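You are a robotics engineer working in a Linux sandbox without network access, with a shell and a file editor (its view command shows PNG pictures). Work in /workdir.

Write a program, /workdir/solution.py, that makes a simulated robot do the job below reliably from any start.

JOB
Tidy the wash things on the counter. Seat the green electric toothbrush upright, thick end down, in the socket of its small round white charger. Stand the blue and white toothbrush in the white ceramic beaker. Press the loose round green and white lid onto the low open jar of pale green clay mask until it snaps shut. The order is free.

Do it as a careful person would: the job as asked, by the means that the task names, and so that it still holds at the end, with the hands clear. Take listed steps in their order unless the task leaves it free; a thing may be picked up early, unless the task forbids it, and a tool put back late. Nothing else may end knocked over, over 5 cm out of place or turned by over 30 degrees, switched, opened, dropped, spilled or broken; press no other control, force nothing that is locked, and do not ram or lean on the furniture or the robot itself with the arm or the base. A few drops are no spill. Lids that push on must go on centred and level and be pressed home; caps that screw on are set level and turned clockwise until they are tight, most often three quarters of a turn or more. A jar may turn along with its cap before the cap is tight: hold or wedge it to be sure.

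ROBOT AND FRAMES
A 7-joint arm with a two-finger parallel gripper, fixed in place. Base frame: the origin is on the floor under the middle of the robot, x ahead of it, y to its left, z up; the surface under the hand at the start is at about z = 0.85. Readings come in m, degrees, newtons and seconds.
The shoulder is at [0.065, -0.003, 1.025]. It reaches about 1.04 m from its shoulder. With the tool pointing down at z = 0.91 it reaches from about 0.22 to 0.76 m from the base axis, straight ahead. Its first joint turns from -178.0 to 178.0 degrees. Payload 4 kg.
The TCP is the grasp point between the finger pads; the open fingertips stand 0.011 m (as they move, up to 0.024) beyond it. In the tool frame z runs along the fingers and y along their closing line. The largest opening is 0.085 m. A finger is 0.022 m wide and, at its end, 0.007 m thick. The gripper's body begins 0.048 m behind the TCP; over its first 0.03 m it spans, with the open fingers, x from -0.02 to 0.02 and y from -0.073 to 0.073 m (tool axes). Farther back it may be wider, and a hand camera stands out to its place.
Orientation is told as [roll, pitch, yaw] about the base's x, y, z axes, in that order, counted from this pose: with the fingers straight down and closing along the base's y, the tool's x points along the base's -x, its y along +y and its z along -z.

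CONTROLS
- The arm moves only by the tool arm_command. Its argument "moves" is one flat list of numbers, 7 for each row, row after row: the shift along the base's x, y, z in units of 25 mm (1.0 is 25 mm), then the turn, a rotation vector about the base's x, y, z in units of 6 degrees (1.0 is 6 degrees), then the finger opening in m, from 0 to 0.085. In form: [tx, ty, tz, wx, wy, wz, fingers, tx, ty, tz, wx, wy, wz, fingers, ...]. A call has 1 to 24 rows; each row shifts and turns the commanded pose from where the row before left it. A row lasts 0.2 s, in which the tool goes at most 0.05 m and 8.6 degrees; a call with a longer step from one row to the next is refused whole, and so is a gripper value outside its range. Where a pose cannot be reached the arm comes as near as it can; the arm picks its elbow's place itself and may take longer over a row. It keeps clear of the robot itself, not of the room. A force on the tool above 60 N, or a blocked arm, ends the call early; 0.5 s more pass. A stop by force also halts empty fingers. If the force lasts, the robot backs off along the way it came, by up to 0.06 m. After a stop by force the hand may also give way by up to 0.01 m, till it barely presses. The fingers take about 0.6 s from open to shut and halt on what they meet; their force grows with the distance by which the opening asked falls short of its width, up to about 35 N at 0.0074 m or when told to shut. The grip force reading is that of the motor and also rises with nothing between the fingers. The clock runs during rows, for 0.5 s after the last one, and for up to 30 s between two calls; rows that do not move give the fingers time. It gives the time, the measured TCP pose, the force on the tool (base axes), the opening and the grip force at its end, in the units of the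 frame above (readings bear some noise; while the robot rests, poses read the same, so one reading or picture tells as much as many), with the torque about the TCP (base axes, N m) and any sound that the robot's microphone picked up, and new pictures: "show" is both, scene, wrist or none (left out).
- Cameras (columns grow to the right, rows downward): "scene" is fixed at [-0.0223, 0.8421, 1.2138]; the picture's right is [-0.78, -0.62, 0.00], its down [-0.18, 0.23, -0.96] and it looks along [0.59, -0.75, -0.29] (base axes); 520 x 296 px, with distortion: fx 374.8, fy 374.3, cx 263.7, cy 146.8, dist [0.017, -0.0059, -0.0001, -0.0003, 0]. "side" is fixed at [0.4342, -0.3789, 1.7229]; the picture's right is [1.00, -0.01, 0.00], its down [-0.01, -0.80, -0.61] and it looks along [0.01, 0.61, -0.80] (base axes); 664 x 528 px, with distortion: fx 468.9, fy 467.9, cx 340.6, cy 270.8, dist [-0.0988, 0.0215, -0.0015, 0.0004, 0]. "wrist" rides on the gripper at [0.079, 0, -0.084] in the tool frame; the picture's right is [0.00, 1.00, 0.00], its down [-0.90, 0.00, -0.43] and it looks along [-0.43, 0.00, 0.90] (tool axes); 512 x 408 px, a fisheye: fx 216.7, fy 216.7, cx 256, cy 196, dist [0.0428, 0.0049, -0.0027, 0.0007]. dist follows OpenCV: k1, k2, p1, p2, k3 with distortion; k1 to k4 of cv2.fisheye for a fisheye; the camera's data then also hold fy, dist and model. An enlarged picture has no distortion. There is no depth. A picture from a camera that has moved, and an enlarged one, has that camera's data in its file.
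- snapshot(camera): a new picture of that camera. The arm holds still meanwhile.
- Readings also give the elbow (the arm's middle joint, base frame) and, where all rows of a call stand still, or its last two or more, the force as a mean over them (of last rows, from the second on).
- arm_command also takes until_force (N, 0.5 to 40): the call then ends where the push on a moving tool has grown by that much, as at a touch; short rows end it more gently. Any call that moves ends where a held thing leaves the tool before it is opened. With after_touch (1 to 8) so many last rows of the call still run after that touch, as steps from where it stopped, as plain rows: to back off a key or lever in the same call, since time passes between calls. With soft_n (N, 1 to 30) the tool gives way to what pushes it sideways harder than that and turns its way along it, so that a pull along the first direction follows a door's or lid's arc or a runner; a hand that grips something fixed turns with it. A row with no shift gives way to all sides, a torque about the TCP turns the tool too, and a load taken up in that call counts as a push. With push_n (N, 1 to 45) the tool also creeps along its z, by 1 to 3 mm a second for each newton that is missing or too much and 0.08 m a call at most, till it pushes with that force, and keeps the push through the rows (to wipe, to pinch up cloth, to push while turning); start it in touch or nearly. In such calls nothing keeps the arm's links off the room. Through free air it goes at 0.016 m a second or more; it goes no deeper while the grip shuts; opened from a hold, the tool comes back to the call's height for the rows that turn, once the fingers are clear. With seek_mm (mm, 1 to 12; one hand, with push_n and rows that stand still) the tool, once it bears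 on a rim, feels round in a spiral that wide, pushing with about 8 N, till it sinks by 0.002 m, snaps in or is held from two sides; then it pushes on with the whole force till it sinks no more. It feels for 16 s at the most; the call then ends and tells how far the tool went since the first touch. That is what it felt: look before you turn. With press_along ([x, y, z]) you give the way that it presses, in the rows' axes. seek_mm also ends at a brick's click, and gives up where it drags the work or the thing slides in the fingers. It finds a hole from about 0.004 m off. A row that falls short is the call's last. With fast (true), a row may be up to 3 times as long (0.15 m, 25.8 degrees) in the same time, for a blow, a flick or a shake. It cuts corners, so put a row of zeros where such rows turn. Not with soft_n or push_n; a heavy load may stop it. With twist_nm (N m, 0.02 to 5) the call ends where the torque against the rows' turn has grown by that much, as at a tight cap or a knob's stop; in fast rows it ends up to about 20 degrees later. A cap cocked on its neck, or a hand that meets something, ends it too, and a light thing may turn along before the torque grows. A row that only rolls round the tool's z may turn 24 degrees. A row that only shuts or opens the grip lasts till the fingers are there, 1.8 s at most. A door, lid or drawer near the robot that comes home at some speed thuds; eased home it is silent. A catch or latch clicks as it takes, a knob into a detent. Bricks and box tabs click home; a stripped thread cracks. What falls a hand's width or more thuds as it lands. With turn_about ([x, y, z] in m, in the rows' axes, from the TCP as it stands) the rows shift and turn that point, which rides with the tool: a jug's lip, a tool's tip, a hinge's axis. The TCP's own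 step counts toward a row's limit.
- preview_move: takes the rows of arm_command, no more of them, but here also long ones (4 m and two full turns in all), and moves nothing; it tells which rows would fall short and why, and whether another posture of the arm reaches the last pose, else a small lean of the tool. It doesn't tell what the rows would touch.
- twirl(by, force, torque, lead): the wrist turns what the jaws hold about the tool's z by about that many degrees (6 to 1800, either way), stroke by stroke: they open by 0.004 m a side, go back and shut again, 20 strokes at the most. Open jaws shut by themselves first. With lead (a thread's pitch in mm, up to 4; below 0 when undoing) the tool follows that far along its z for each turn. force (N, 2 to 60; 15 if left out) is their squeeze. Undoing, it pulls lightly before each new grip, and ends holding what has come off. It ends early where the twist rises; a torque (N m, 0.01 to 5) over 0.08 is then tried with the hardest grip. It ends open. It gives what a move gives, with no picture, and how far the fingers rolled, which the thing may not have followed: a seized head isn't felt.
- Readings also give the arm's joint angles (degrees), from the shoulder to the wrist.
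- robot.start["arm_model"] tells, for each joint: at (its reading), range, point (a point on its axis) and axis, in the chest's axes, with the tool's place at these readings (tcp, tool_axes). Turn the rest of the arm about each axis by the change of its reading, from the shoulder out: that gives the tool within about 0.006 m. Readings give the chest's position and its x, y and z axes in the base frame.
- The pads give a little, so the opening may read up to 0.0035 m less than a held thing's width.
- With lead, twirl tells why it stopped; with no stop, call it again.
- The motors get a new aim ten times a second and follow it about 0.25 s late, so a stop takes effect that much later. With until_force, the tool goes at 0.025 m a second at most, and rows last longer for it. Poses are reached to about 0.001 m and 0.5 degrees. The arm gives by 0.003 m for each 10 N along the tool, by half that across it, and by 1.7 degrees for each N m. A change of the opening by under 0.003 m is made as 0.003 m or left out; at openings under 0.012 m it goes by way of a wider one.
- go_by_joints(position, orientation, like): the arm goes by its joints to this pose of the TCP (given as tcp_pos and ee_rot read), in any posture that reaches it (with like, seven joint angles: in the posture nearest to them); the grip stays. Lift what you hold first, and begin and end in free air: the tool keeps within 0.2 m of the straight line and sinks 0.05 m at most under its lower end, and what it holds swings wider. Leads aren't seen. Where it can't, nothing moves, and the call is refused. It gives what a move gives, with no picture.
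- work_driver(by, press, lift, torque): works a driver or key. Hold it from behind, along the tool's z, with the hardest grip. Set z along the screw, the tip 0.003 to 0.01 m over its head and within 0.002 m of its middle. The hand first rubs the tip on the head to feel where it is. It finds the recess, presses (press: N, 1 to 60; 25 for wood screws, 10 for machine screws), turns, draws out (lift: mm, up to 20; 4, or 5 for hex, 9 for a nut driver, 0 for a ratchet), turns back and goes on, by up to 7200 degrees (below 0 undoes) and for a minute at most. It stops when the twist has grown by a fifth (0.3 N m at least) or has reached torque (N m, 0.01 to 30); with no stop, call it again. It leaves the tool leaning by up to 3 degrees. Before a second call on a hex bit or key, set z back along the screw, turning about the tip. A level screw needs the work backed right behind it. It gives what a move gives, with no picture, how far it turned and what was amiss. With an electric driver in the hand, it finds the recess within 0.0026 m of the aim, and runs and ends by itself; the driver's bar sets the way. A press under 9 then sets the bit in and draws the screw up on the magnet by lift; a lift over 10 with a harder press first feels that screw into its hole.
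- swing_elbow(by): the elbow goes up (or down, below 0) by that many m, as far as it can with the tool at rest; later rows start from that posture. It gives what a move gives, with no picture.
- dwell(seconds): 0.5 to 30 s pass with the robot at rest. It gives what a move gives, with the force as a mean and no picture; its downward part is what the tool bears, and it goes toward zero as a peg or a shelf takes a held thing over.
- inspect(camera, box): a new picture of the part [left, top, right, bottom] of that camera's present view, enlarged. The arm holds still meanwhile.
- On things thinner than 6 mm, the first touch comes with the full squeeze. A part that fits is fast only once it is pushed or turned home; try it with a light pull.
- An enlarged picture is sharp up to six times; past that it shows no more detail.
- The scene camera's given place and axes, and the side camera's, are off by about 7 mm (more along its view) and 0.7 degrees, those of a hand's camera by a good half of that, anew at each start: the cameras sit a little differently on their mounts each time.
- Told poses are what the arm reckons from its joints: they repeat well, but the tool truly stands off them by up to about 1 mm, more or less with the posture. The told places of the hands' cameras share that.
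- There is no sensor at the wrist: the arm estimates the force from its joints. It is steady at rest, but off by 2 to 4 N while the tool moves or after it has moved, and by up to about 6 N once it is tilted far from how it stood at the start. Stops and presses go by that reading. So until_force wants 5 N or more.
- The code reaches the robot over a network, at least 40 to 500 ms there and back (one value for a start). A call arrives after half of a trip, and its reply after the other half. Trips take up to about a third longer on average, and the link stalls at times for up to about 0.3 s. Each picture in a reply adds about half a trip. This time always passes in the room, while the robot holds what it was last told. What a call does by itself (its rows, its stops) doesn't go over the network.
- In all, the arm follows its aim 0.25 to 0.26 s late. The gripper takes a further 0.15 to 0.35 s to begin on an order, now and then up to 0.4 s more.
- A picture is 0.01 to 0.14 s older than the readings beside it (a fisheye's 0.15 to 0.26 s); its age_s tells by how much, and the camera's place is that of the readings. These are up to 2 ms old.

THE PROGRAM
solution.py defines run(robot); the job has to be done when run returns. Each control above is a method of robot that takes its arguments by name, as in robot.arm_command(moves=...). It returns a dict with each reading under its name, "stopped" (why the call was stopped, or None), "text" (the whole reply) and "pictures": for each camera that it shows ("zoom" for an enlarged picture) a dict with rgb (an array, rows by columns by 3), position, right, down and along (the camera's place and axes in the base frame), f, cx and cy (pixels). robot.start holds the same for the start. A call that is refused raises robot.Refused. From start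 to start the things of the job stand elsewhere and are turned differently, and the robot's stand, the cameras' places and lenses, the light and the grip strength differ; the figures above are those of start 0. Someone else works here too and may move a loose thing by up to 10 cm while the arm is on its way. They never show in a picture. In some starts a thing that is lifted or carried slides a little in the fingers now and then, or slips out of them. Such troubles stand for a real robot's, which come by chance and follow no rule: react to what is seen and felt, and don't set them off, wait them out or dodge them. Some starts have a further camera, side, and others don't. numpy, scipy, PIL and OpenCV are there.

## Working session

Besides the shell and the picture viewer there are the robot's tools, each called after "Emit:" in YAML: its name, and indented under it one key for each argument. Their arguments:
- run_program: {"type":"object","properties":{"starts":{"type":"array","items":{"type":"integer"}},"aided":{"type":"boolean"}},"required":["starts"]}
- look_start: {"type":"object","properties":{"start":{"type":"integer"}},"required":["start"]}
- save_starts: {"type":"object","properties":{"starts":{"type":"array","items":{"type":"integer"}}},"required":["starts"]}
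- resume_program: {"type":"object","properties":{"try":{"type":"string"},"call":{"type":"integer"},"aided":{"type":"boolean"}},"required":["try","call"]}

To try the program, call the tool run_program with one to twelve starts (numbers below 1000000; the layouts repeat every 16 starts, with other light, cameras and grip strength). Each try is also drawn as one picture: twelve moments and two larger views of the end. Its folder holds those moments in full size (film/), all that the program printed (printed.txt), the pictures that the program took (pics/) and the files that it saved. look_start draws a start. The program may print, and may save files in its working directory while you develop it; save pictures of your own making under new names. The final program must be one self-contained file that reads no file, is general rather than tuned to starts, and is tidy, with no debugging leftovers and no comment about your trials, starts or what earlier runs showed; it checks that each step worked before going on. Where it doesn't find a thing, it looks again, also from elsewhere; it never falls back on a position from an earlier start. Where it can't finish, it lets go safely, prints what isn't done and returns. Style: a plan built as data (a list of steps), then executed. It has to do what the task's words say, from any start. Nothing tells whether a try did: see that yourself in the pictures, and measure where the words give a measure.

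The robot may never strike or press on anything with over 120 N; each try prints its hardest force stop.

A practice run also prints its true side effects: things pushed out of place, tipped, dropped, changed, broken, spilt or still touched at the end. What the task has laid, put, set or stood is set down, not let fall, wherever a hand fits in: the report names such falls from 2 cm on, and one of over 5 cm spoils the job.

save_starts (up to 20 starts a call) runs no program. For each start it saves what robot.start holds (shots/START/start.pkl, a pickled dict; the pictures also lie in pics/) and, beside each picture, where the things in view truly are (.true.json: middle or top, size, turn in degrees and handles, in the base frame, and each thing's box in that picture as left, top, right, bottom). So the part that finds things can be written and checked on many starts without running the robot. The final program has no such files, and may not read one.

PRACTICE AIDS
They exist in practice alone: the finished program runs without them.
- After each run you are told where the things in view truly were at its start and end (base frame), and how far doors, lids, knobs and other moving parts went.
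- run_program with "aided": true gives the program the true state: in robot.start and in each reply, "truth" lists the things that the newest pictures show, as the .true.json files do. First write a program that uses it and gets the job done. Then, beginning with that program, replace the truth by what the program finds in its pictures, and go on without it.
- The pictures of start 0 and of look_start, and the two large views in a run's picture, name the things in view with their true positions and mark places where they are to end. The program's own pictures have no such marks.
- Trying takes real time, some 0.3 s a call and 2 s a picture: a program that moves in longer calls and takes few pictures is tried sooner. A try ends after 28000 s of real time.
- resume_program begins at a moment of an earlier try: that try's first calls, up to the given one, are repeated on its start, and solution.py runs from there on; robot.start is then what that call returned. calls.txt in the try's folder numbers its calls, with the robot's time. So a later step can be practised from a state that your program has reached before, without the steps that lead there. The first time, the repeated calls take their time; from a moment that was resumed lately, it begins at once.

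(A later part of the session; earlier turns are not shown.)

```bash
cd /workdir/dev && cat src/a_head.py src/b_arm.py src/f_job.py
```

```text
"""Tidy the wash things: electric toothbrush into its charger, toothbrush into the beaker, lid onto the jar.

The hand camera surveys the counter, is calibrated on the stone's grain and finds the six things by their
shape and colour. PLAN, at the end of the file, lists the steps; each looks before it acts and checks its result.
Lengths are in metres and angles in degrees; places are in the base frame unless said otherwise.
"""
import itertools
from dataclasses import dataclass

import cv2
import numpy as np
from scipy import ndimage
from scipy.optimize import least_squares
from scipy.spatial.transform import Rotation

UP = np.array([0.0, 0.0, 1.0])
SIX_WAYS = np.r_[np.eye(3), -np.eye(3)]
TOOL_DOWN = np.diag([-1.0, 1.0, -1.0])
COUNTER_Z = 0.85


class Setback(Exception):
    """A step did not work; its chore is begun again from a fresh look."""


class Impasse(Setback):
    """Beginning again would not help."""


# ------------------------------------------------------------------------------------------------------------- geometry

def unit(v):
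    return v / np.linalg.norm(v, axis=-1, keepdims=True)


def heading(angle):
    """The level unit vector at this angle from the base's x."""
    return np.array([np.cos(np.radians(angle)), np.sin(np.radians(angle)), 0.0])


def bearing(v):
    return np.degrees(np.arctan2(v[1], v[0]))


def wrap(angle):
    return (angle + 180.0) % 360.0 - 180.0


def angle_between(a, b):
    return np.degrees(np.arctan2(np.linalg.norm(np.cross(a, b)), np.dot(a, b)))


def turn(vector):
    """The matrix of a rotation vector."""
    return Rotation.from_rotvec(vector, degrees=True).as_matrix()


def turn_vector(matrix):
    return Rotation.from_matrix(matrix).as_rotvec(degrees=True)


def turn_onto(a, b):
    """The rotation vector of the shortest turn that takes direction a to direction b."""
    axis = np.cross(a, b)
    return axis / max(np.linalg.norm(axis), 1e-9) * angle_between(a, b)


def tool_axes(yaw, lean):
    """The tool's axes at this yaw, its fingers leaning from straight down toward the camera's side."""
    return turn(UP * yaw) @ TOOL_DOWN @ turn([0.0, lean, 0.0])


def apart(a, b):
    """The level distance between two places."""
    return float(np.hypot(a[0] - b[0], a[1] - b[1]))


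def at_height(place, z):
    return np.array([place[0], place[1], z])


def across_axis(axis):
    """Two unit vectors square to the axis and to each other."""
    return np.linalg.svd(axis[None])[2][1:]


def circle(centre, axis, radius, count):
    angles = np.linspace(0, 2 * np.pi, count, endpoint=False)
    return centre + radius * np.column_stack([np.cos(angles), np.sin(angles)]) @ across_axis(axis)


class Grid:
    """A level raster round a place; its rows run along the base's x and its columns along y."""

    def __init__(self, centre, half, step):
        self.step = step
        count = np.round(np.broadcast_to(half, 2) / step).astype(int)
        self.origin = np.asarray(centre[:2]) - count * step
        self.shape = tuple(2 * count + 1)
        self.xy = self.origin + step * np.indices(self.shape).transpose(1, 2, 0)

    def points(self, z):
        return np.dstack([self.xy, np.full(self.shape, z)])

    def cell(self, points):
        return (np.asarray(points)[..., :2] - self.origin) / self.step

    def ring(self, inner, outer):
        """A kernel that averages over a ring."""
        reach = int(outer / self.step) + 1
        radius = self.step * np.hypot(*np.mgrid[-reach:reach + 1, -reach:reach + 1])
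        kernel = np.clip(0.5 + np.minimum(radius - inner, outer - radius) / self.step, 0, 1)
        return (kernel / kernel.sum()).astype(np.float32)


# ------------------------------------------------------------------------------------------------------------- the hand

WIDE = 0.085


def fingertip(opening):
    """How far the fingertips stand beyond the TCP; they swing forward as they shut."""
    return 0.024 - 0.93 * (0.057 - np.sqrt(0.057 ** 2 - max(opening / 2 - 0.005, 0) ** 2))


def gripper_boxes(opening):
    """The gripper as boxes (x, y and z range) in the tool frame, each mirrored in y."""
    pad, tip = opening / 2, fingertip(opening)
    return [((-0.011, 0.011), (pad, pad + 0.008), (tip - 0.012, tip)),
            ((-0.011, 0.011), (pad, pad + 0.014), (tip - 0.040, tip - 0.012)),
            ((-0.018, 0.018), (min(pad, 0.025), pad + 0.032), (tip - 0.070, tip - 0.040)),
            ((-0.020, 0.020), (0, 0.064 + 0.2 * pad), (-0.098, -0.057))]


WRIST_BOXES = [((-0.036, 0.036), (0, 0.036), (-0.160, -0.098)),     # coupling
               ((-0.042, 0.042), (0, 0.042), (-0.300, -0.160)),     # last link
               ((-0.056, -0.030), (0, 0.016), (-0.117, -0.078)),    # connector
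               ((0.062, 0.101), (0, 0.015), (-0.113, -0.078)),      # hand camera
               ((0.036, 0.081), (0, 0.047), (-0.161, -0.138))]      # the arm's own sensor head


def box_points(boxes, spacing):
    parts = []
    for box in boxes:
        ticks = [np.linspace(low, high, int(np.ceil((high - low) / spacing)) + 1) for low, high in box]
        points = np.stack(np.meshgrid(*ticks), -1).reshape(-1, 3)
        parts += [points, points * [1, -1, 1]]
    return np.concatenate(parts)


# -------------------------------------------------------------------------------------------------------------- the arm

TOUCH = 10      # newtons; well over what the force reading does by itself in a move


class Arm:
    """Moves the tool along smooth paths and keeps the latest readings."""

    def __init__(self, robot):
        self.robot = robot
        self.opening = WIDE
        self.unfolded = False
        self.sounds = []
        self.read(robot.start)
        model = robot.start["arm_model"]
        joints = np.array(model["point"])
        self.shoulder = at_height(joints[0], joints[1][2]) + robot.start["chest position"]
        self.upper_arm = np.linalg.norm(joints[3] - joints[1])
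        self.forearm = np.linalg.norm(joints[5] - joints[3])
        self.hand = np.linalg.norm(model["tcp"] - joints[5])
        self.longest = self.upper_arm + self.forearm - 0.004

    def read(self, reply):
        self.place = np.array(reply["tcp_pos"])
        self.axes = Rotation.from_euler("xyz", reply["ee_rot"], degrees=True).as_matrix() @ TOOL_DOWN
        self.width = reply["grip_width"]
        self.elbow = np.array(reply["elbow"])
        self.roll = reply["joint angles"][6]
        self.sounds += [line for line in reply["text"].splitlines() if line.startswith("heard")]
        return reply["stopped"]

    def is_empty(self):
        """Whether the shut fingers meet each other."""
        return self.width < 0.0015

    def has_heard(self, word):
        return any(word in sound for sound in self.sounds)

    def reach(self, place, along):
        """With the elbow up: the distance from shoulder to wrist, and the forearm's direction."""
        span = place - self.hand * along - self.shoulder
        stretch = np.linalg.norm(span)
        cosine = (self.forearm ** 2 + stretch ** 2 - self.upper_arm ** 2) / (2 * self.forearm * stretch)
        dip = np.degrees(np.arccos(np.clip(cosine, -1, 1)))
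        return stretch, turn(unit(np.cross(UP, span)) * dip) @ unit(span)

    def posture(self, place, axes):
        """With the elbow up: the arm's stretch, the wrist's bend and the last joint's roll."""
        along = axes[:, 2]
        stretch, forearm = self.reach(place, along)
        roll = np.degrees(np.arctan2(forearm @ axes[:, 1], forearm @ axes[:, 0]))
        return stretch, angle_between(forearm, along), roll

    def can_reach(self, place, axes):
        stretch, bend, _ = self.posture(place, axes)
        wrist = place - self.hand * axes[:, 2]
        return 0.28 < stretch < self.longest and 18 < bend < 110 and apart(wrist, self.shoulder) > 0.2

    def drawn_in(self, place, along):
        """The place, moved toward the base as far as the arm's length needs."""
        span = place - self.hand * along - self.shoulder
        excess = np.hypot(*span[:2]) - np.sqrt(self.longest ** 2 - span[2] ** 2)
        return place - max(excess, 0) * heading(bearing(span))

    def send(self, rows, **options):
        moves = [float(value) for row in rows for value in (*row, self.opening)]
        stopped = self.read(self.robot.arm_command(moves=moves, **options))
        if stopped and "left the tool" in stopped:
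            raise Setback("it slipped out of the fingers")
        return stopped

    def rest(self, rows=1, **options):
        return self.send(np.zeros((rows, 6)), **options)

    def grip(self, opening):
        self.opening = opening
        self.rest(2)

    def rows_to(self, poses):
        poses = [(self.place, self.axes), *poses]
        return np.array([[*(b[0] - a[0]) / 0.025, *turn_vector(b[1] @ a[1].T) / 6.0]
                         for a, b in zip(poses, poses[1:])])

    def follow(self, path, speed=0.2, exact=True):
        """Follow path(0..1) -> (place, axes), easing in and out of each call."""
        shares = np.linspace(0, 1, 61)
        rows = self.rows_to([path(share) for share in shares[1:]])
        effort = np.maximum(np.linalg.norm(rows[:, :3], axis=1) * 0.025 / (0.2 * speed),
                            np.linalg.norm(rows[:, 3:], axis=1) * 6.0 / 7.5)
        effort = np.r_[0, np.cumsum(effort + 1e-6)]
        calls = int(np.ceil(effort[-1] / 20))
        for call in range(calls):
            count = int(np.ceil(effort[-1] / calls)) + 2
            pace = np.minimum(np.minimum(np.arange(1, count + 1), np.arange(count, 0, -1)), 3)
            marks = np.interp((call + np.cumsum(pace) / pace.sum()) * effort[-1] / calls, effort, shares)
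            stopped = self.send([*self.rows_to([path(mark) for mark in marks]), np.zeros(6)])
            if stopped:
                raise Setback(f"a move was cut short ({stopped})")
        place, axes = path(1.0)
        astray = np.linalg.norm(place - self.place) > 0.006 or np.linalg.norm(turn_vector(axes @ self.axes.T)) > 3
        if exact and astray:
            raise Setback("the arm did not get where it was sent")

    def line(self, place, axes=None, speed=0.15, exact=True):
        start, start_axes = self.place, self.axes
        spin = np.zeros(3) if axes is None else turn_vector(axes @ start_axes.T)
        self.follow(lambda s: (start + s * (place - start), turn(s * spin) @ start_axes), speed, exact)

    def arc(self, place, axes, arch=0.0):
        """A path round the base that arches upward, and rolls the wrist the way that misses its end stop."""
        start, end, start_along = self.place - self.shoulder, place - self.shoulder, self.axes[:, 2]
        first = self.roll + wrap(self.posture(self.place, self.axes)[2] - self.roll)
        last = self.posture(place, axes)[2]
        if abs(first + wrap(last - first)) < 185 or abs(wrap(last - first)) < 10:
            last = first + wrap(last - first)
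        sweep, tilt = wrap(bearing(end) - bearing(start)), turn_onto(start_along, axes[:, 2])

        def path(s):
            radius = (1 - s) * np.hypot(*start[:2]) + s * np.hypot(*end[:2])
            here = self.shoulder + radius * heading(bearing(start) + s * sweep)
            here[2] += (1 - s) * start[2] + s * end[2] + 4 * s * (1 - s) * arch
            along = turn(s * tilt) @ start_along
            here = self.drawn_in(here, along)
            forearm = self.reach(here, along)[1]
            across = turn(-along * (first + s * (last - first))) @ unit(forearm - (forearm @ along) * along)
            return here, np.column_stack([across, np.cross(along, across), along])

        return path

    def would_pass(self, poses):
        """Ask the robot whether it gets through these poses, clear of itself."""
        moves = [float(value) for row in self.rows_to(poses) for value in (*row, self.opening)]
        try:
            return "would fall short" not in self.robot.preview_move(moves=moves)["text"]
        except self.robot.Refused:
            return False

    def feel(self, shift, step=0.003):
        """Creep by this shift; tell whether something stopped the tool on the way."""
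        aim, count = self.place + shift, int(np.clip(np.ceil(np.linalg.norm(shift) / step), 1, 24))
        if self.send([[*shift / count / 0.025, 0, 0, 0]] * count, until_force=TOUCH):
            return True
        gave_way = np.linalg.norm(aim - self.place) > 0.004
        if gave_way:
            self.send([[*(self.place - aim) / 3 / 0.025, 0, 0, 0]] * 3)
        return gave_way

    def push(self, force):
        self.rest(8, push_n=force)

    def ease_off(self):
        """After a push the arm's aim lies deep in the work; take it back till the tool lifts."""
        pressed = self.place
        for _ in range(4):
            if np.linalg.norm(self.place - pressed) < 0.008:
                self.send([[*-0.25 * self.axes[:, 2], 0, 0, 0]] * 4 + [np.zeros(6)])

    def lift_elbow(self):
        """Over many moves the elbow wanders sideways, and the joints toward their ends."""
        along = self.axes[:, 2]
        highest = self.place - self.hand * along - self.forearm * self.reach(self.place, along)[1]
        if np.linalg.norm(highest - self.elbow) > 0.09:
            self.read(self.robot.swing_elbow(by=float(np.clip(highest[2] - self.elbow[2], 0.02, 0.3))))

    def unfold(self, place, axes):
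        """Take up the plain elbow-up posture at this pose."""
        self.unfolded = True
        like = [bearing(place - self.shoulder), 20, 0, 80, 0, 70, self.posture(place, axes)[2]]
        angles = Rotation.from_matrix(axes @ TOOL_DOWN).as_euler("xyz", degrees=True)
        try:
            self.read(self.robot.go_by_joints(position=place.tolist(), orientation=angles.tolist(),
                                              like=[float(angle) for angle in like]))
        except self.robot.Refused:
            self.follow(self.arc(place, axes))



# ------------------------------------------------------------------------------------------------------------ the grips

MAKESHIFT = 0.03    # the drawback of a grip that serves only to lay a thing down in a better place


@dataclass(frozen=True)
class Grip:
    widths: tuple       # the least and the most that the fingers read when they have the thing
    opening: float
    gap: float          # between fingertips and counter
    probe: float        # how much lower the fingertips first feel for the counter
    askew: float        # the drawback for each degree by which the closing line is off level

    def off_counter(self, place, axes, counter):
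        """The tool pose, raised till the fingertips clear the counter."""
        tips = box_points([gripper_boxes(width)[0] for width in (self.widths[0], self.opening)], 1.0)
        return at_height(place, max(place[2], counter + self.gap - (tips @ axes[2]).min())), axes


@dataclass(frozen=True)
class BrushGrip(Grip):
    """The hand leans over the brush's head, so that it still points downward once the brush is upright."""
    lengths: tuple      # where the pads may close, best first
< truncated lines 351-379 >
...e)
class LidGrip(Grip):
    """The pads close on the lid's rim. Upside down, it is taken with a low hand and stood on edge, to tip over."""
    low_lean, tipping_lean = 60, -50

    def choices(self, pose):
        """Each as (yaw, counted from the way out from the base, and lean), with its drawback."""
        yaws = {yaw: 2e-5 * abs(yaw - 180) for yaw in range(30, 331, 15)}
        leans = {lean: 8e-4 * abs(lean) for lean in range(-30, 31, 10)}
        if pose.axis[2] < 0:
            leans[self.low_lean] = -MAKESHIFT
        return [((yaw, lean), yaws[yaw] + leans[lean]) for yaw in yaws for lean in leans]

    def tool_pose(self, pose, choice, counter):
        yaw, lean = choice
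        axes = turn(turn_onto(UP, pose.axis * np.sign(pose.axis[2]))) @ tool_axes(bearing(pose.place) + yaw, lean)
        return self.off_counter(pose.at(LID.middle) - 0.012 * np.cos(np.radians(lean)) * axes[:, 2], axes, counter)

    def serves(self, job, pose, choice):
        """Right side up, and with a lean at which the hand reaches the jar."""
        over = job.poses[JAR].place + UP * 0.06
        return pose.axis[2] > 0 and any(job.arm.can_reach(over, tool_axes(bearing(over) + yaw, choice[1]))
                                        for yaw in (45, 135))

    def laying_axes(self, in_hand, yaw):
        lean = -np.degrees(np.arctan(in_hand.axis[0] / in_hand.axis[2]))
        return tool_axes(yaw, self.tipping_lean if lean > self.low_lean - 10 else lean)


GRIPS = {
    ELECTRIC: BrushGrip(widths=(0.020, 0.031), opening=0.044, gap=0.003, probe=0.0, askew=0.002,
                        lengths=(0.131,), leans=(45, 38, 30), handle=(0.06, 0.03)),
    MANUAL: BrushGrip(widths=(0.003, 0.018), opening=0.026, gap=0.001, probe=0.010, askew=0.01,
                      lengths=(0.130, 0.122), leans=(27, 20), handle=(0.085, 0.06, 0.035)),
    LID: LidGrip(widths=(0.067, 0.077), opening=WIDE, gap=0.001, probe=0.0, askew=0.003)}


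# ---------------------------------------------------------------------------------------------------- seeing and moving

# Viewpoints: depth behind the counter's edge, way to the left along it, height over it, gaze to the left, lean.
TOURS = ([(0.10, -0.10, 0.27, 75, 15), (0.16, 0.00, 0.27, 10, 25), (0.34, -0.05, 0.29, 5, 35),
          (0.34, -0.30, 0.29, 10, 35), (0.14, -0.50, 0.25, -60, 20), (0.14, -0.40, 0.25, 60, 10),
          (0.14, -0.20, 0.25, -90, 15)],
         [(0.22, -0.15, 0.31, -40, 20), (0.20, -0.42, 0.31, -110, 10), (0.28, -0.45, 0.31, -10, 30),
          (0.42, -0.18, 0.32, -10, 35), (0.36, 0.10, 0.32, 10, 30), (0.18, 0.15, 0.31, 60, 15)])
# Viewpoints round a spot, as seen from the base: way outward and way to the left.
SEARCH = ((-0.05, 0.17), (0.02, 0.0), (-0.05, -0.17), (-0.18, 0.0))
ELBOW_ROOM = 0.025                      # clearance beyond which more is no better
SHARES = np.linspace(0, 1, 19)[1:]      # where a path is tested


@dataclass
class Approach:
    """Tool poses to pass through; the drawback weighs like so much lack of room."""
    poses: list
    drawback: float = 0.0
    choice: tuple = ()


class Job:
    """The arm, and what is known of the counter and of the thing in the hand."""

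    def __init__(self, robot):
        self.robot, self.arm = robot, Arm(robot)
        self.mount, self.counter = None, COUNTER_Z
        self.clutter = None
        self.poses = {}             # where things were last seen
        self.ever_seen = set()
        self.lost_at = {}           # where to search for those that went missing
        self.failed_grips = {thing: [] for thing in GRIPS}
        self.held = None            # the thing in the hand,
        self.in_hand = None         # and its pose in the tool frame
        pictures = robot.start["pictures"]
        views = {camera: View(pictures[camera]) for camera in ("wrist", "scene")}
        views["wrist"].hide_gripper(self.arm.place, self.arm.axes, self.arm.width, 0.004)
        self.inward, self.edge = find_counter(views.values(), self.counter)

    def on_counter(self, depth, left, height):
        return (heading(self.inward) * (self.edge + depth) + heading(self.inward + 90) * left
                + UP * (self.counter + height))

    def depth(self, points):
        return points @ heading(self.inward) - self.edge

    def develop(self, picture, wide=None):
        view = View(picture)
        if self.mount is not None:
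            view.remount(self.mount)
        view.hide_gripper(self.arm.place, self.arm.axes, self.arm.width, 0.001 if wide else 0.004)
        view.balance(wide)
        return view

    def photo(self):
        return self.develop(self.robot.snapshot(camera="wrist")["pictures"]["wrist"])

    def close_up(self, wide, points):
        """An enlarged picture of the part of the wide view that holds the points."""
        size = np.array(wide.clear.shape[::-1])
        pixels = wide.pixels(points)
        low = np.clip(pixels.min(axis=0), [56, 0], size - [96, 40])
        high = np.clip(pixels.max(axis=0), low + 40, size - [56, 0])
        reply = self.robot.inspect(camera="wrist", box=[int(value) for value in (*low, *high)])
        return self.develop(reply["pictures"]["zoom"], wide)

    def photo_from(self, place, axes):
        """A picture from this viewpoint; one from short of it will do as well."""
        try:
            if self.clutter:
                self.travel([Approach([self.above(place, axes, 0)])])
            elif self.arm.unfolded and self.arm.would_pass(map(self.arm.arc(place, axes), SHARES)):
                self.arm.follow(self.arm.arc(place, axes))
            else:
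                self.arm.unfold(place, axes)
        except Setback as setback:
            print(f"Looking from short of a viewpoint: {setback}.")
        self.arm.rest()
        return self.photo()

    def survey(self, tour):
        """Look over the counter, and note the things and the clutter on it."""
        views = [self.photo_from(self.on_counter(depth, left, height), tool_axes(self.inward + gaze + 180, lean))
                 for depth, left, height, gaze, lean in tour]
        middle = self.on_counter(0.33, np.mean([viewpoint[1] for viewpoint in tour]), 0)
        if self.mount is None:
            self.mount, self.counter = calibrate(views, Grid(middle, 0.5, 0.0015))
            self.inward, self.edge = find_counter(views, self.counter)
        grid = Grid(middle, 0.65, 0.0025)
        for thing in LIKENESS:
            if thing not in self.poses:
                score, pose = thing.find(views, grid, self.counter)
                note("survey", thing.name, round(float(score), 2), pose)  # DEV
                if score < LIKENESS[thing]:
                    pose = thing.search(views, self.lost_at.get(thing, middle), self.counter)
                if pose:
                    self.poses[thing] = pose
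        if self.clutter is None or set(self.poses) - self.ever_seen:
            self.clutter = Clutter(views, grid, self.counter, self.depth(grid.points(0)) > 0.06, self.poses)
        self.ever_seen |= set(self.poses)

    def search(self, thing):
        """Look for the thing from several sides of the place where it was lost."""
        spot, views = self.lost_at[thing], []
        for outward, left in SEARCH:
            radius = np.clip(np.hypot(*spot[:2]), 0.4, 0.68) + outward
            place = max(radius, 0.34) * heading(bearing(spot)) + left * heading(bearing(spot) + 90)
            far = ramp(radius, 0.38, 0.62)
            views.append(self.photo_from(at_height(place, self.counter + 0.17 + 0.1 * far),
                                         tool_axes(bearing(spot) + 180, 5 + 30 * far)))
        pose = thing.search(views, spot, self.counter)
        note("search", thing.name, pose)  # DEV
        if pose:
            self.poses[thing] = pose

    def lose(self, thing, why):
        """Forget where the thing is, but for a place to search."""
        self.lost_at[thing] = thing.extent(self.poses.pop(thing)).mean(axis=0)
        return Setback(f"the {thing.name} {why}")

    def sight(self, thing):
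        """Measure the thing anew, unless the hand hides it from here."""
        last, wide = self.poses[thing], self.photo()
        if wide.sample(wide.clear, thing.extent(last)[None]).mean() < 0.4:
            note("hidden", thing.name)  # DEV
            return
        pose = thing.measure(self.close_up(wide, thing.extent(last)), last)
        note("measured", thing.name, pose)  # DEV
        if not (pose and pose.is_near(last, 0.018, 12)):
            raise self.lose(thing, "is not where it was")
        self.poses[thing] = pose

    def check_hold(self):
        """Measure how the held thing sits in the fingers."""
        thing, tool = self.held, (self.arm.place, self.arm.axes)
        if self.arm.is_empty():
            raise Setback(f"the {thing.name} has slipped out")
        last, pads = self.in_hand, UP * (fingertip(self.arm.width) - 0.008)

        def bounds(pose):
            """The pads keep it square between them; it can only slide or pivot."""
            now = pose.into(*tool)
            strayed = np.cross(pads - now.place, now.axis) - np.cross(pads - last.place, last.axis)
            return np.r_[now.axis[1] / 0.03, strayed / thing.play, (now.axis - last.axis) / 0.15]

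        guess = self.held_pose()
        pose = fit_pose(thing, [self.close_up(self.photo(), thing.extent(guess))], guess, bounds)
        if pose is None:
            raise Setback(f"the {thing.name} does not sit right in the fingers")
        self.in_hand = pose.into(*tool)
        note("held", thing.name, self.in_hand, "middle", pose.at(getattr(thing, "length", -0.0095) / 2), pose.axis)  # DEV

    def crowding(self, poses, but=(), wary=False):
        """How much room the hand, and what it holds, lacks at each of these tool poses."""
        boxes = gripper_boxes(self.arm.width)
        parts = [box_points(boxes[:3], 0.012), box_points(boxes[3:] + WRIST_BOXES, 0.018)]
        if self.held:
            parts.append(self.held.body(self.in_hand))
        things = {thing: pose for thing, pose in self.poses.items() if thing not in but}
        rooms = np.array([[self.clutter.room(place + part @ axes.T, things, wary) for part in parts]
                          for place, axes in poses])
        return (np.maximum(ELBOW_ROOM - rooms, 0) ** 2 / ELBOW_ROOM + 2 * np.maximum(0.004 - rooms, 0)).sum(axis=(1, 2))

    def travel(self, approaches, but=()):
        """Go to the first pose of the roomiest approach that the arm gets through, and return that approach."""
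        arm = self.arm
        within = [approach for approach in approaches if all(arm.can_reach(*pose) for pose in approach.poses)]
        rated = [(self.crowding(approach.poses, but).max(), approach)
                 for approach in sorted(within, key=lambda approach: approach.drawback)[:120]]
        rated.sort(key=lambda entry: entry[0] + entry[1].drawback)
        note("rated", len(within), [(round(float(c), 3), round(float(a.drawback), 3), a.choice) for c, a in rated[:3]])  # DEV
        best = [approach for crowding, approach in rated if crowding < 0.25][:12]
        self.rise_clear()
        arm.lift_elbow()
        for last_try in (False, True):
            for approach in best:
                def cost(arch):
                    return self.crowding(map(arm.arc(*approach.poses[0], arch), SHARES), wary=True).sum() + 0.15 * arch

                arch = min((0.0, 0.02, 0.04, 0.07, 0.10, 0.15), key=cost)
                path = arm.arc(*approach.poses[0], arch)
                if arm.would_pass([*map(path, SHARES), *approach.poses[1:]]):
                    note("travel", approach.choice, "arch", arch, (self.crowding(map(path, SHARES), wary=True) * 1000).astype(int))  # DEV
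                    arm.follow(path)
                    return approach
            if best and not last_try:
                home = at_height(arm.shoulder + 0.42 * heading(self.inward), self.counter + 0.27)
                arm.line(at_height(arm.place - 0.3 * (arm.place - home), home[2]), exact=False)
                arm.unfold(home, tool_axes(self.inward + 180, 0))
        raise Setback("the arm finds no way there")

    def rise_clear(self):
        """Go straight up till the hand, and what it holds, is clear of the things about it."""
        rises = np.arange(0, 0.15, 0.02)
        poses = [self.above(self.arm.place, self.arm.axes, rise) for rise in rises]
        clear = (self.crowding(poses, wary=True) + 0.1 * rises).argmin()
        if clear:
            self.arm.line(*poses[clear], exact=False)

    def above(self, place, axes, height):
        """The tool pose so much higher, drawn in toward the base as far as the arm's reach needs."""
        inward = -heading(bearing(place - self.arm.shoulder))
        places = [place + UP * height + inward * pull for pull in np.arange(0, 0.1, 0.005)]
        return next((higher for higher in places if self.arm.can_reach(higher, axes)), places[0]), axes

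    def holding_at(self, pose, axes=None):
        """The tool pose, turned least from these axes, that gives the held thing this pose."""
        axes = self.arm.axes if axes is None else axes
        axes = turn(turn_onto(axes @ self.in_hand.axis, pose.axis)) @ axes
        return pose.place - axes @ self.in_hand.place, axes

    def held_pose(self):
        return self.in_hand.out_of(self.arm.place, self.arm.axes)

    def let_go(self, gap):
        self.poses[self.held] = self.held_pose()
        self.held = None
        self.arm.grip(min(self.arm.width + gap, WIDE))

    def lay_down(self):
        """Lay the held thing on a free place, along the counter's edge and in easy reach."""
        arm, thing, approaches = self.arm, self.held, []
        for side in (90, -90):
            axes = GRIPS[thing].laying_axes(self.in_hand, self.inward + side)
            body = thing.body(self.in_hand) @ axes.T
            for depth, left in itertools.product((0.11, 0.15, 0.19), np.arange(-0.5, 0.25, 0.04)):
                place = self.on_counter(depth, left, 0) - at_height(body.mean(axis=0), body[:, 2].min())
                drawback = (0.05 * abs(apart(place, arm.shoulder) - 0.45) + 0.02 * apart(place, arm.place)
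                            + 3e-5 * abs(arm.posture(place, axes)[2] - arm.roll))
                approaches.append(Approach([(place + UP * 0.04, axes), (place, axes)], drawback))
        self.travel(approaches)
        arm.feel(-UP * 0.038)
        self.let_go(0.02)

    def recover(self):
        """Get the hand empty and clear."""
        arm, thing = self.arm, self.held
        arm.rest()
        if thing:
            if arm.is_empty():
                self.let_go(0.02)
            else:
                self.lay_down()
            self.lose(thing, "has left the hand")
        rise = min(self.counter + 0.17 - arm.place[2], 0.12)
        if rise > 0.005:
            arm.line(*self.above(arm.place, arm.axes, rise), exact=False)
        arm.grip(WIDE)
```

```bash
cd /workdir/dev && cat src/c_view.py src/d_calib.py
```

```text
# ------------------------------------------------------------------------------------------------------------- pictures

STONE_COLOUR = np.array([100.0, 97.0, 74.0])

# Colours of a balanced picture, by log(red / green), log(blue / green) and the green level.
COLOURS = {
    "green": lambda r, b, g: ramp(r, -0.22, -0.32) * ramp(b, -0.22, -0.32),
    "greenish": lambda r, b, g: ramp(r, -0.07, -0.13),
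    "mint": lambda r, b, g: ramp(r, -0.07, -0.13) * ramp(b - r, -0.16, -0.08) * ramp(b, 0.10, 0.02),
    "blue": lambda r, b, g: ramp(b, 0.06, 0.16) * ramp(b - r, 0.20, 0.34),
    "clay": lambda r, b, g: ramp(r, -0.04, -0.08) * ramp(r, -0.22, -0.16) * ramp(b - r, 0.04, -0.01),
    "white": lambda r, b, g: ramp(b, -0.20, -0.13) * ramp(abs(r), 0.12, 0.08) * ramp(g, 60, 90),
    "brown": lambda r, b, g: ramp(r, 0.06, 0.11) * ramp(g, 90, 70) * ramp(b, -0.7, -0.5),
    "stone": lambda r, b, g: ramp(abs(r - 0.03), 0.09, 0.06) * ramp(b, -0.12, -0.17) * ramp(g, 190, 160),
}


def blur(image, sigma):
    return cv2.GaussianBlur(np.asarray(image, np.float32), (0, 0), sigma)


def ramp(values, low, high):
    return np.clip((values - low) / (high - low), 0, 1).astype(np.float32)


def peak(score):
    """The row and column of a map's highest point, to a fraction of a cell."""
    top = np.array(np.unravel_index(score.argmax(), score.shape))
    patch = np.pad(score, 1, mode="reflect")[top[0]:top[0] + 3, top[1]:top[1] + 3]
    return top + [0.5 * (c - a) / max(2 * b - a - c, 1e-9) for a, b, c in (patch[:, 1], patch[1])]


def grain(rgb):
    """How speckled the picture is round each pixel; lone edges do not count."""
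    light = np.log(blur(rgb.mean(axis=2), 0.7) + 25.0)
    speckle = np.clip(np.abs(light - blur(light, 2.0)) * 1000, 0, 255).astype(np.uint8)
    return cv2.medianBlur(speckle, 15) / 1000.0


class View:
    """One picture with its camera's geometry."""

    def __init__(self, picture):
        self.rgb = picture["rgb"].astype(np.float32)
        self.told_place = np.array(picture["position"], float)
        told_axes = np.column_stack([picture["right"], picture["down"], picture["along"]])
        self.told_axes = Rotation.from_matrix(told_axes).as_matrix()
        self.place, self.axes = self.told_place, self.told_axes
        self.focal = np.array([picture["f"], picture.get("fy", picture["f"])])
        self.middle = np.array([picture["cx"], picture["cy"]]) - 0.5
        self.fisheye = picture.get("model") == "fisheye"
        terms = np.array(picture.get("dist", [0, 0]), float)
        self.warp = np.r_[1.0, terms if self.fisheye else terms[:2]][::-1]
        self.clear = np.ones(self.rgb.shape[:2], np.float32)
        self.speckle, self.colours = None, {}
        if self.fisheye:
            rows, columns = np.indices(self.clear.shape)
            self.clear[np.hypot(columns - self.middle[0], rows - self.middle[1]) > 0.49 * self.rgb.shape[1]] = 0

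    def remount(self, mount):
        """Correct the told pose by a shift and a rotation vector in the camera's own axes."""
        self.place = self.told_place + self.told_axes @ mount[:3]
        self.axes = self.told_axes @ turn(mount[3:])

    def pixels(self, points):
        local = (points - self.place) @ self.axes
        off = np.hypot(local[..., 0], local[..., 1]) + 1e-12
        angle = np.arctan2(off, local[..., 2])
        plain = angle if self.fisheye else np.tan(np.minimum(angle, 1.4))
        scale = plain * np.polyval(self.warp, np.minimum(plain, 1.6) ** 2) / off
        return self.middle + self.focal * local[..., :2] * scale[..., None]

    def rays(self, pixels):
        flat = (pixels - self.middle) / self.focal
        plain = bent = np.linalg.norm(flat, axis=-1, keepdims=True) + 1e-12
        for _ in range(6):
            plain = bent / np.polyval(self.warp, plain ** 2)
        angle = plain if self.fisheye else np.arctan(plain)
        return np.concatenate([flat / bent * np.sin(angle), np.cos(angle)], axis=-1) @ self.axes.T

    def on_level(self, pixels, z):
        rays = self.rays(pixels)
        return self.place + rays * (z - self.place[2]) / rays[..., 2:]

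    def sample(self, image, points):
        """The image's values where a two-dimensional array of points appears in it."""
        return cv2.remap(image, self.pixels(points).astype(np.float32), None, cv2.INTER_LINEAR)

    def hide_gripper(self, place, axes, opening, margin):
        """Mark what lies behind the gripper, grown by this margin, as out of sight."""
        for box, side in itertools.product(gripper_boxes(opening), (1, -1)):
            corners = np.array(list(itertools.product(*np.add(box, [-margin, margin])))) * [1, side, 1]
            points = np.linspace(corners[:, None], corners[None], 5).reshape(-1, 3)
            pixels = np.clip(self.pixels(place + points @ axes.T), -5000, 5000).astype(np.int32)
            cv2.fillConvexPoly(self.clear, cv2.convexHull(pixels), 0)

    def balance(self, wide=None):
        """Take out brightness and colour cast: by the speckled stone, or to match a wider view from here."""
        if wide is None:
            speckle = grain(self.rgb)
            self.speckle = speckle / np.percentile(speckle[self.clear > 0], 90) * self.clear
            self.rgb *= STONE_COLOUR / np.median(blur(self.rgb, 3.0)[self.speckle > 0.6], axis=0)
        else:
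            pixels = np.indices(self.clear.shape).transpose(1, 2, 0)[::4, ::4, ::-1]
            points = self.place + self.rays(pixels)
            shared = wide.sample(wide.clear, points) > 0.99
            if shared.any():
                self.rgb *= wide.sample(wide.rgb, points)[shared].mean(axis=0) / self.rgb[::4, ::4][shared].mean(axis=0)

    def colour(self, name):
        """How well each pixel fits the named colour, from 0 to 1."""
        if name not in self.colours:
            red, green, blue = blur(self.rgb, 1.5 if name == "stone" else 0.8).transpose(2, 0, 1) + 8.0
            self.colours[name] = COLOURS[name](np.log(red / green), np.log(blue / green), green)
        return self.colours[name]


def find_counter(views, z):
    """The direction from the base to the counter and the distance of its front edge."""
    grid = Grid([0, 0], 0.75, 0.01)
    points = grid.points(z)
    votes = np.zeros(grid.shape)
    for view in views:
        speckle = grain(view.rgb)
        stone = speckle > 0.45 * np.percentile(speckle[view.clear > 0], 90)
        votes += view.sample(np.where(stone, 1, -0.6).astype(np.float32) * view.clear, points)
    votes[np.linalg.norm(grid.xy, axis=2) > 0.75] = 0
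    edges = np.arange(0.15, 0.8, 0.01)
    options = []
    for angle in range(-180, 180, 2):
        beyond = np.cumsum(np.histogram(points @ heading(angle), edges, weights=votes)[0][::-1])[::-1]
        options.append((beyond.max(), angle, edges[beyond.argmax()]))
    return max(options)[1:]


def match_grain(views, grid, z, patch=12, slack=10):
    """Pairs of pixels (first view, second view, pixels, pixels) that show the same speck of the counter."""
    points = grid.points(z)
    flats, usable = [], []
    for view in views:
        flat = np.log(view.sample(view.rgb.mean(axis=2), points) + 25.0)
        flats.append(blur(flat, 0.8) - blur(flat, 4.0))
        good = (view.sample(view.speckle, points) > 0.45) & (unit(view.place - points)[..., 2] > 0.6)
        usable.append(cv2.erode(good.astype(np.uint8), np.ones((2 * patch + 3,) * 2, np.uint8)))
    wide = patch + slack
    spots = np.stack(np.mgrid[wide:grid.shape[0] - wide:patch, wide:grid.shape[1] - wide:patch], -1).reshape(-1, 2)
    matches = []
    for first, second in itertools.combinations(range(len(views)), 2):
        pairs = []
        for row, column in spots[(usable[first] & usable[second])[tuple(spots.T)] > 0]:
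            score = cv2.matchTemplate(flats[second][row - wide:row + wide + 1, column - wide:column + wide + 1],
                                      flats[first][row - patch:row + patch + 1, column - patch:column + patch + 1],
                                      cv2.TM_CCOEFF_NORMED)
            if score.max() > 0.7:
                pairs.append([(row, column), (row, column) + peak(score) - slack])
        if len(pairs) >= 8:
            places = np.dstack([grid.origin + grid.step * np.array(pairs), np.full((len(pairs), 2), z)])
            matches.append((first, second, views[first].pixels(places[:, 0]), views[second].pixels(places[:, 1])))
    return matches


def calibrate(views, grid):
    """The hand camera's offset on its mount and the counter's height, from the stone's grain in several views."""
    doubt = np.array([0.004] * 3 + [0.4] * 3 + [0.002])
    guess = np.zeros(7)

    def misfit(values):
        for view in views:
            view.remount((values * doubt)[:6])
        z = COUNTER_Z + values[6] * doubt[6]
        gaps = [views[a].on_level(in_a, z) - views[b].on_level(in_b, z) for a, b, in_a, in_b in matches]
        gaps = np.concatenate([np.zeros((1, 3)), *gaps])[:, :2].ravel()
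        return np.r_[np.tanh(gaps / 0.002) * 30 / np.sqrt(len(gaps)) if settled else gaps / 0.004, values]

    for settled in (False, True):
        matches = match_grain(views, grid, COUNTER_Z + guess[6] * doubt[6])
        guess = least_squares(misfit, guess, loss="soft_l1", diff_step=1e-4).x
        for view in views:
            view.remount((guess * doubt)[:6])
        note("calib", sum(len(m[2]) for m in matches), guess * doubt * [1e3, 1e3, 1e3, 1, 1, 1, 1e3], "rms mm", np.linalg.norm(misfit(guess)[:-7]) / 30 * 2)  # DEV
    return (guess * doubt)[:6], COUNTER_Z + guess[6] * doubt[6]
```

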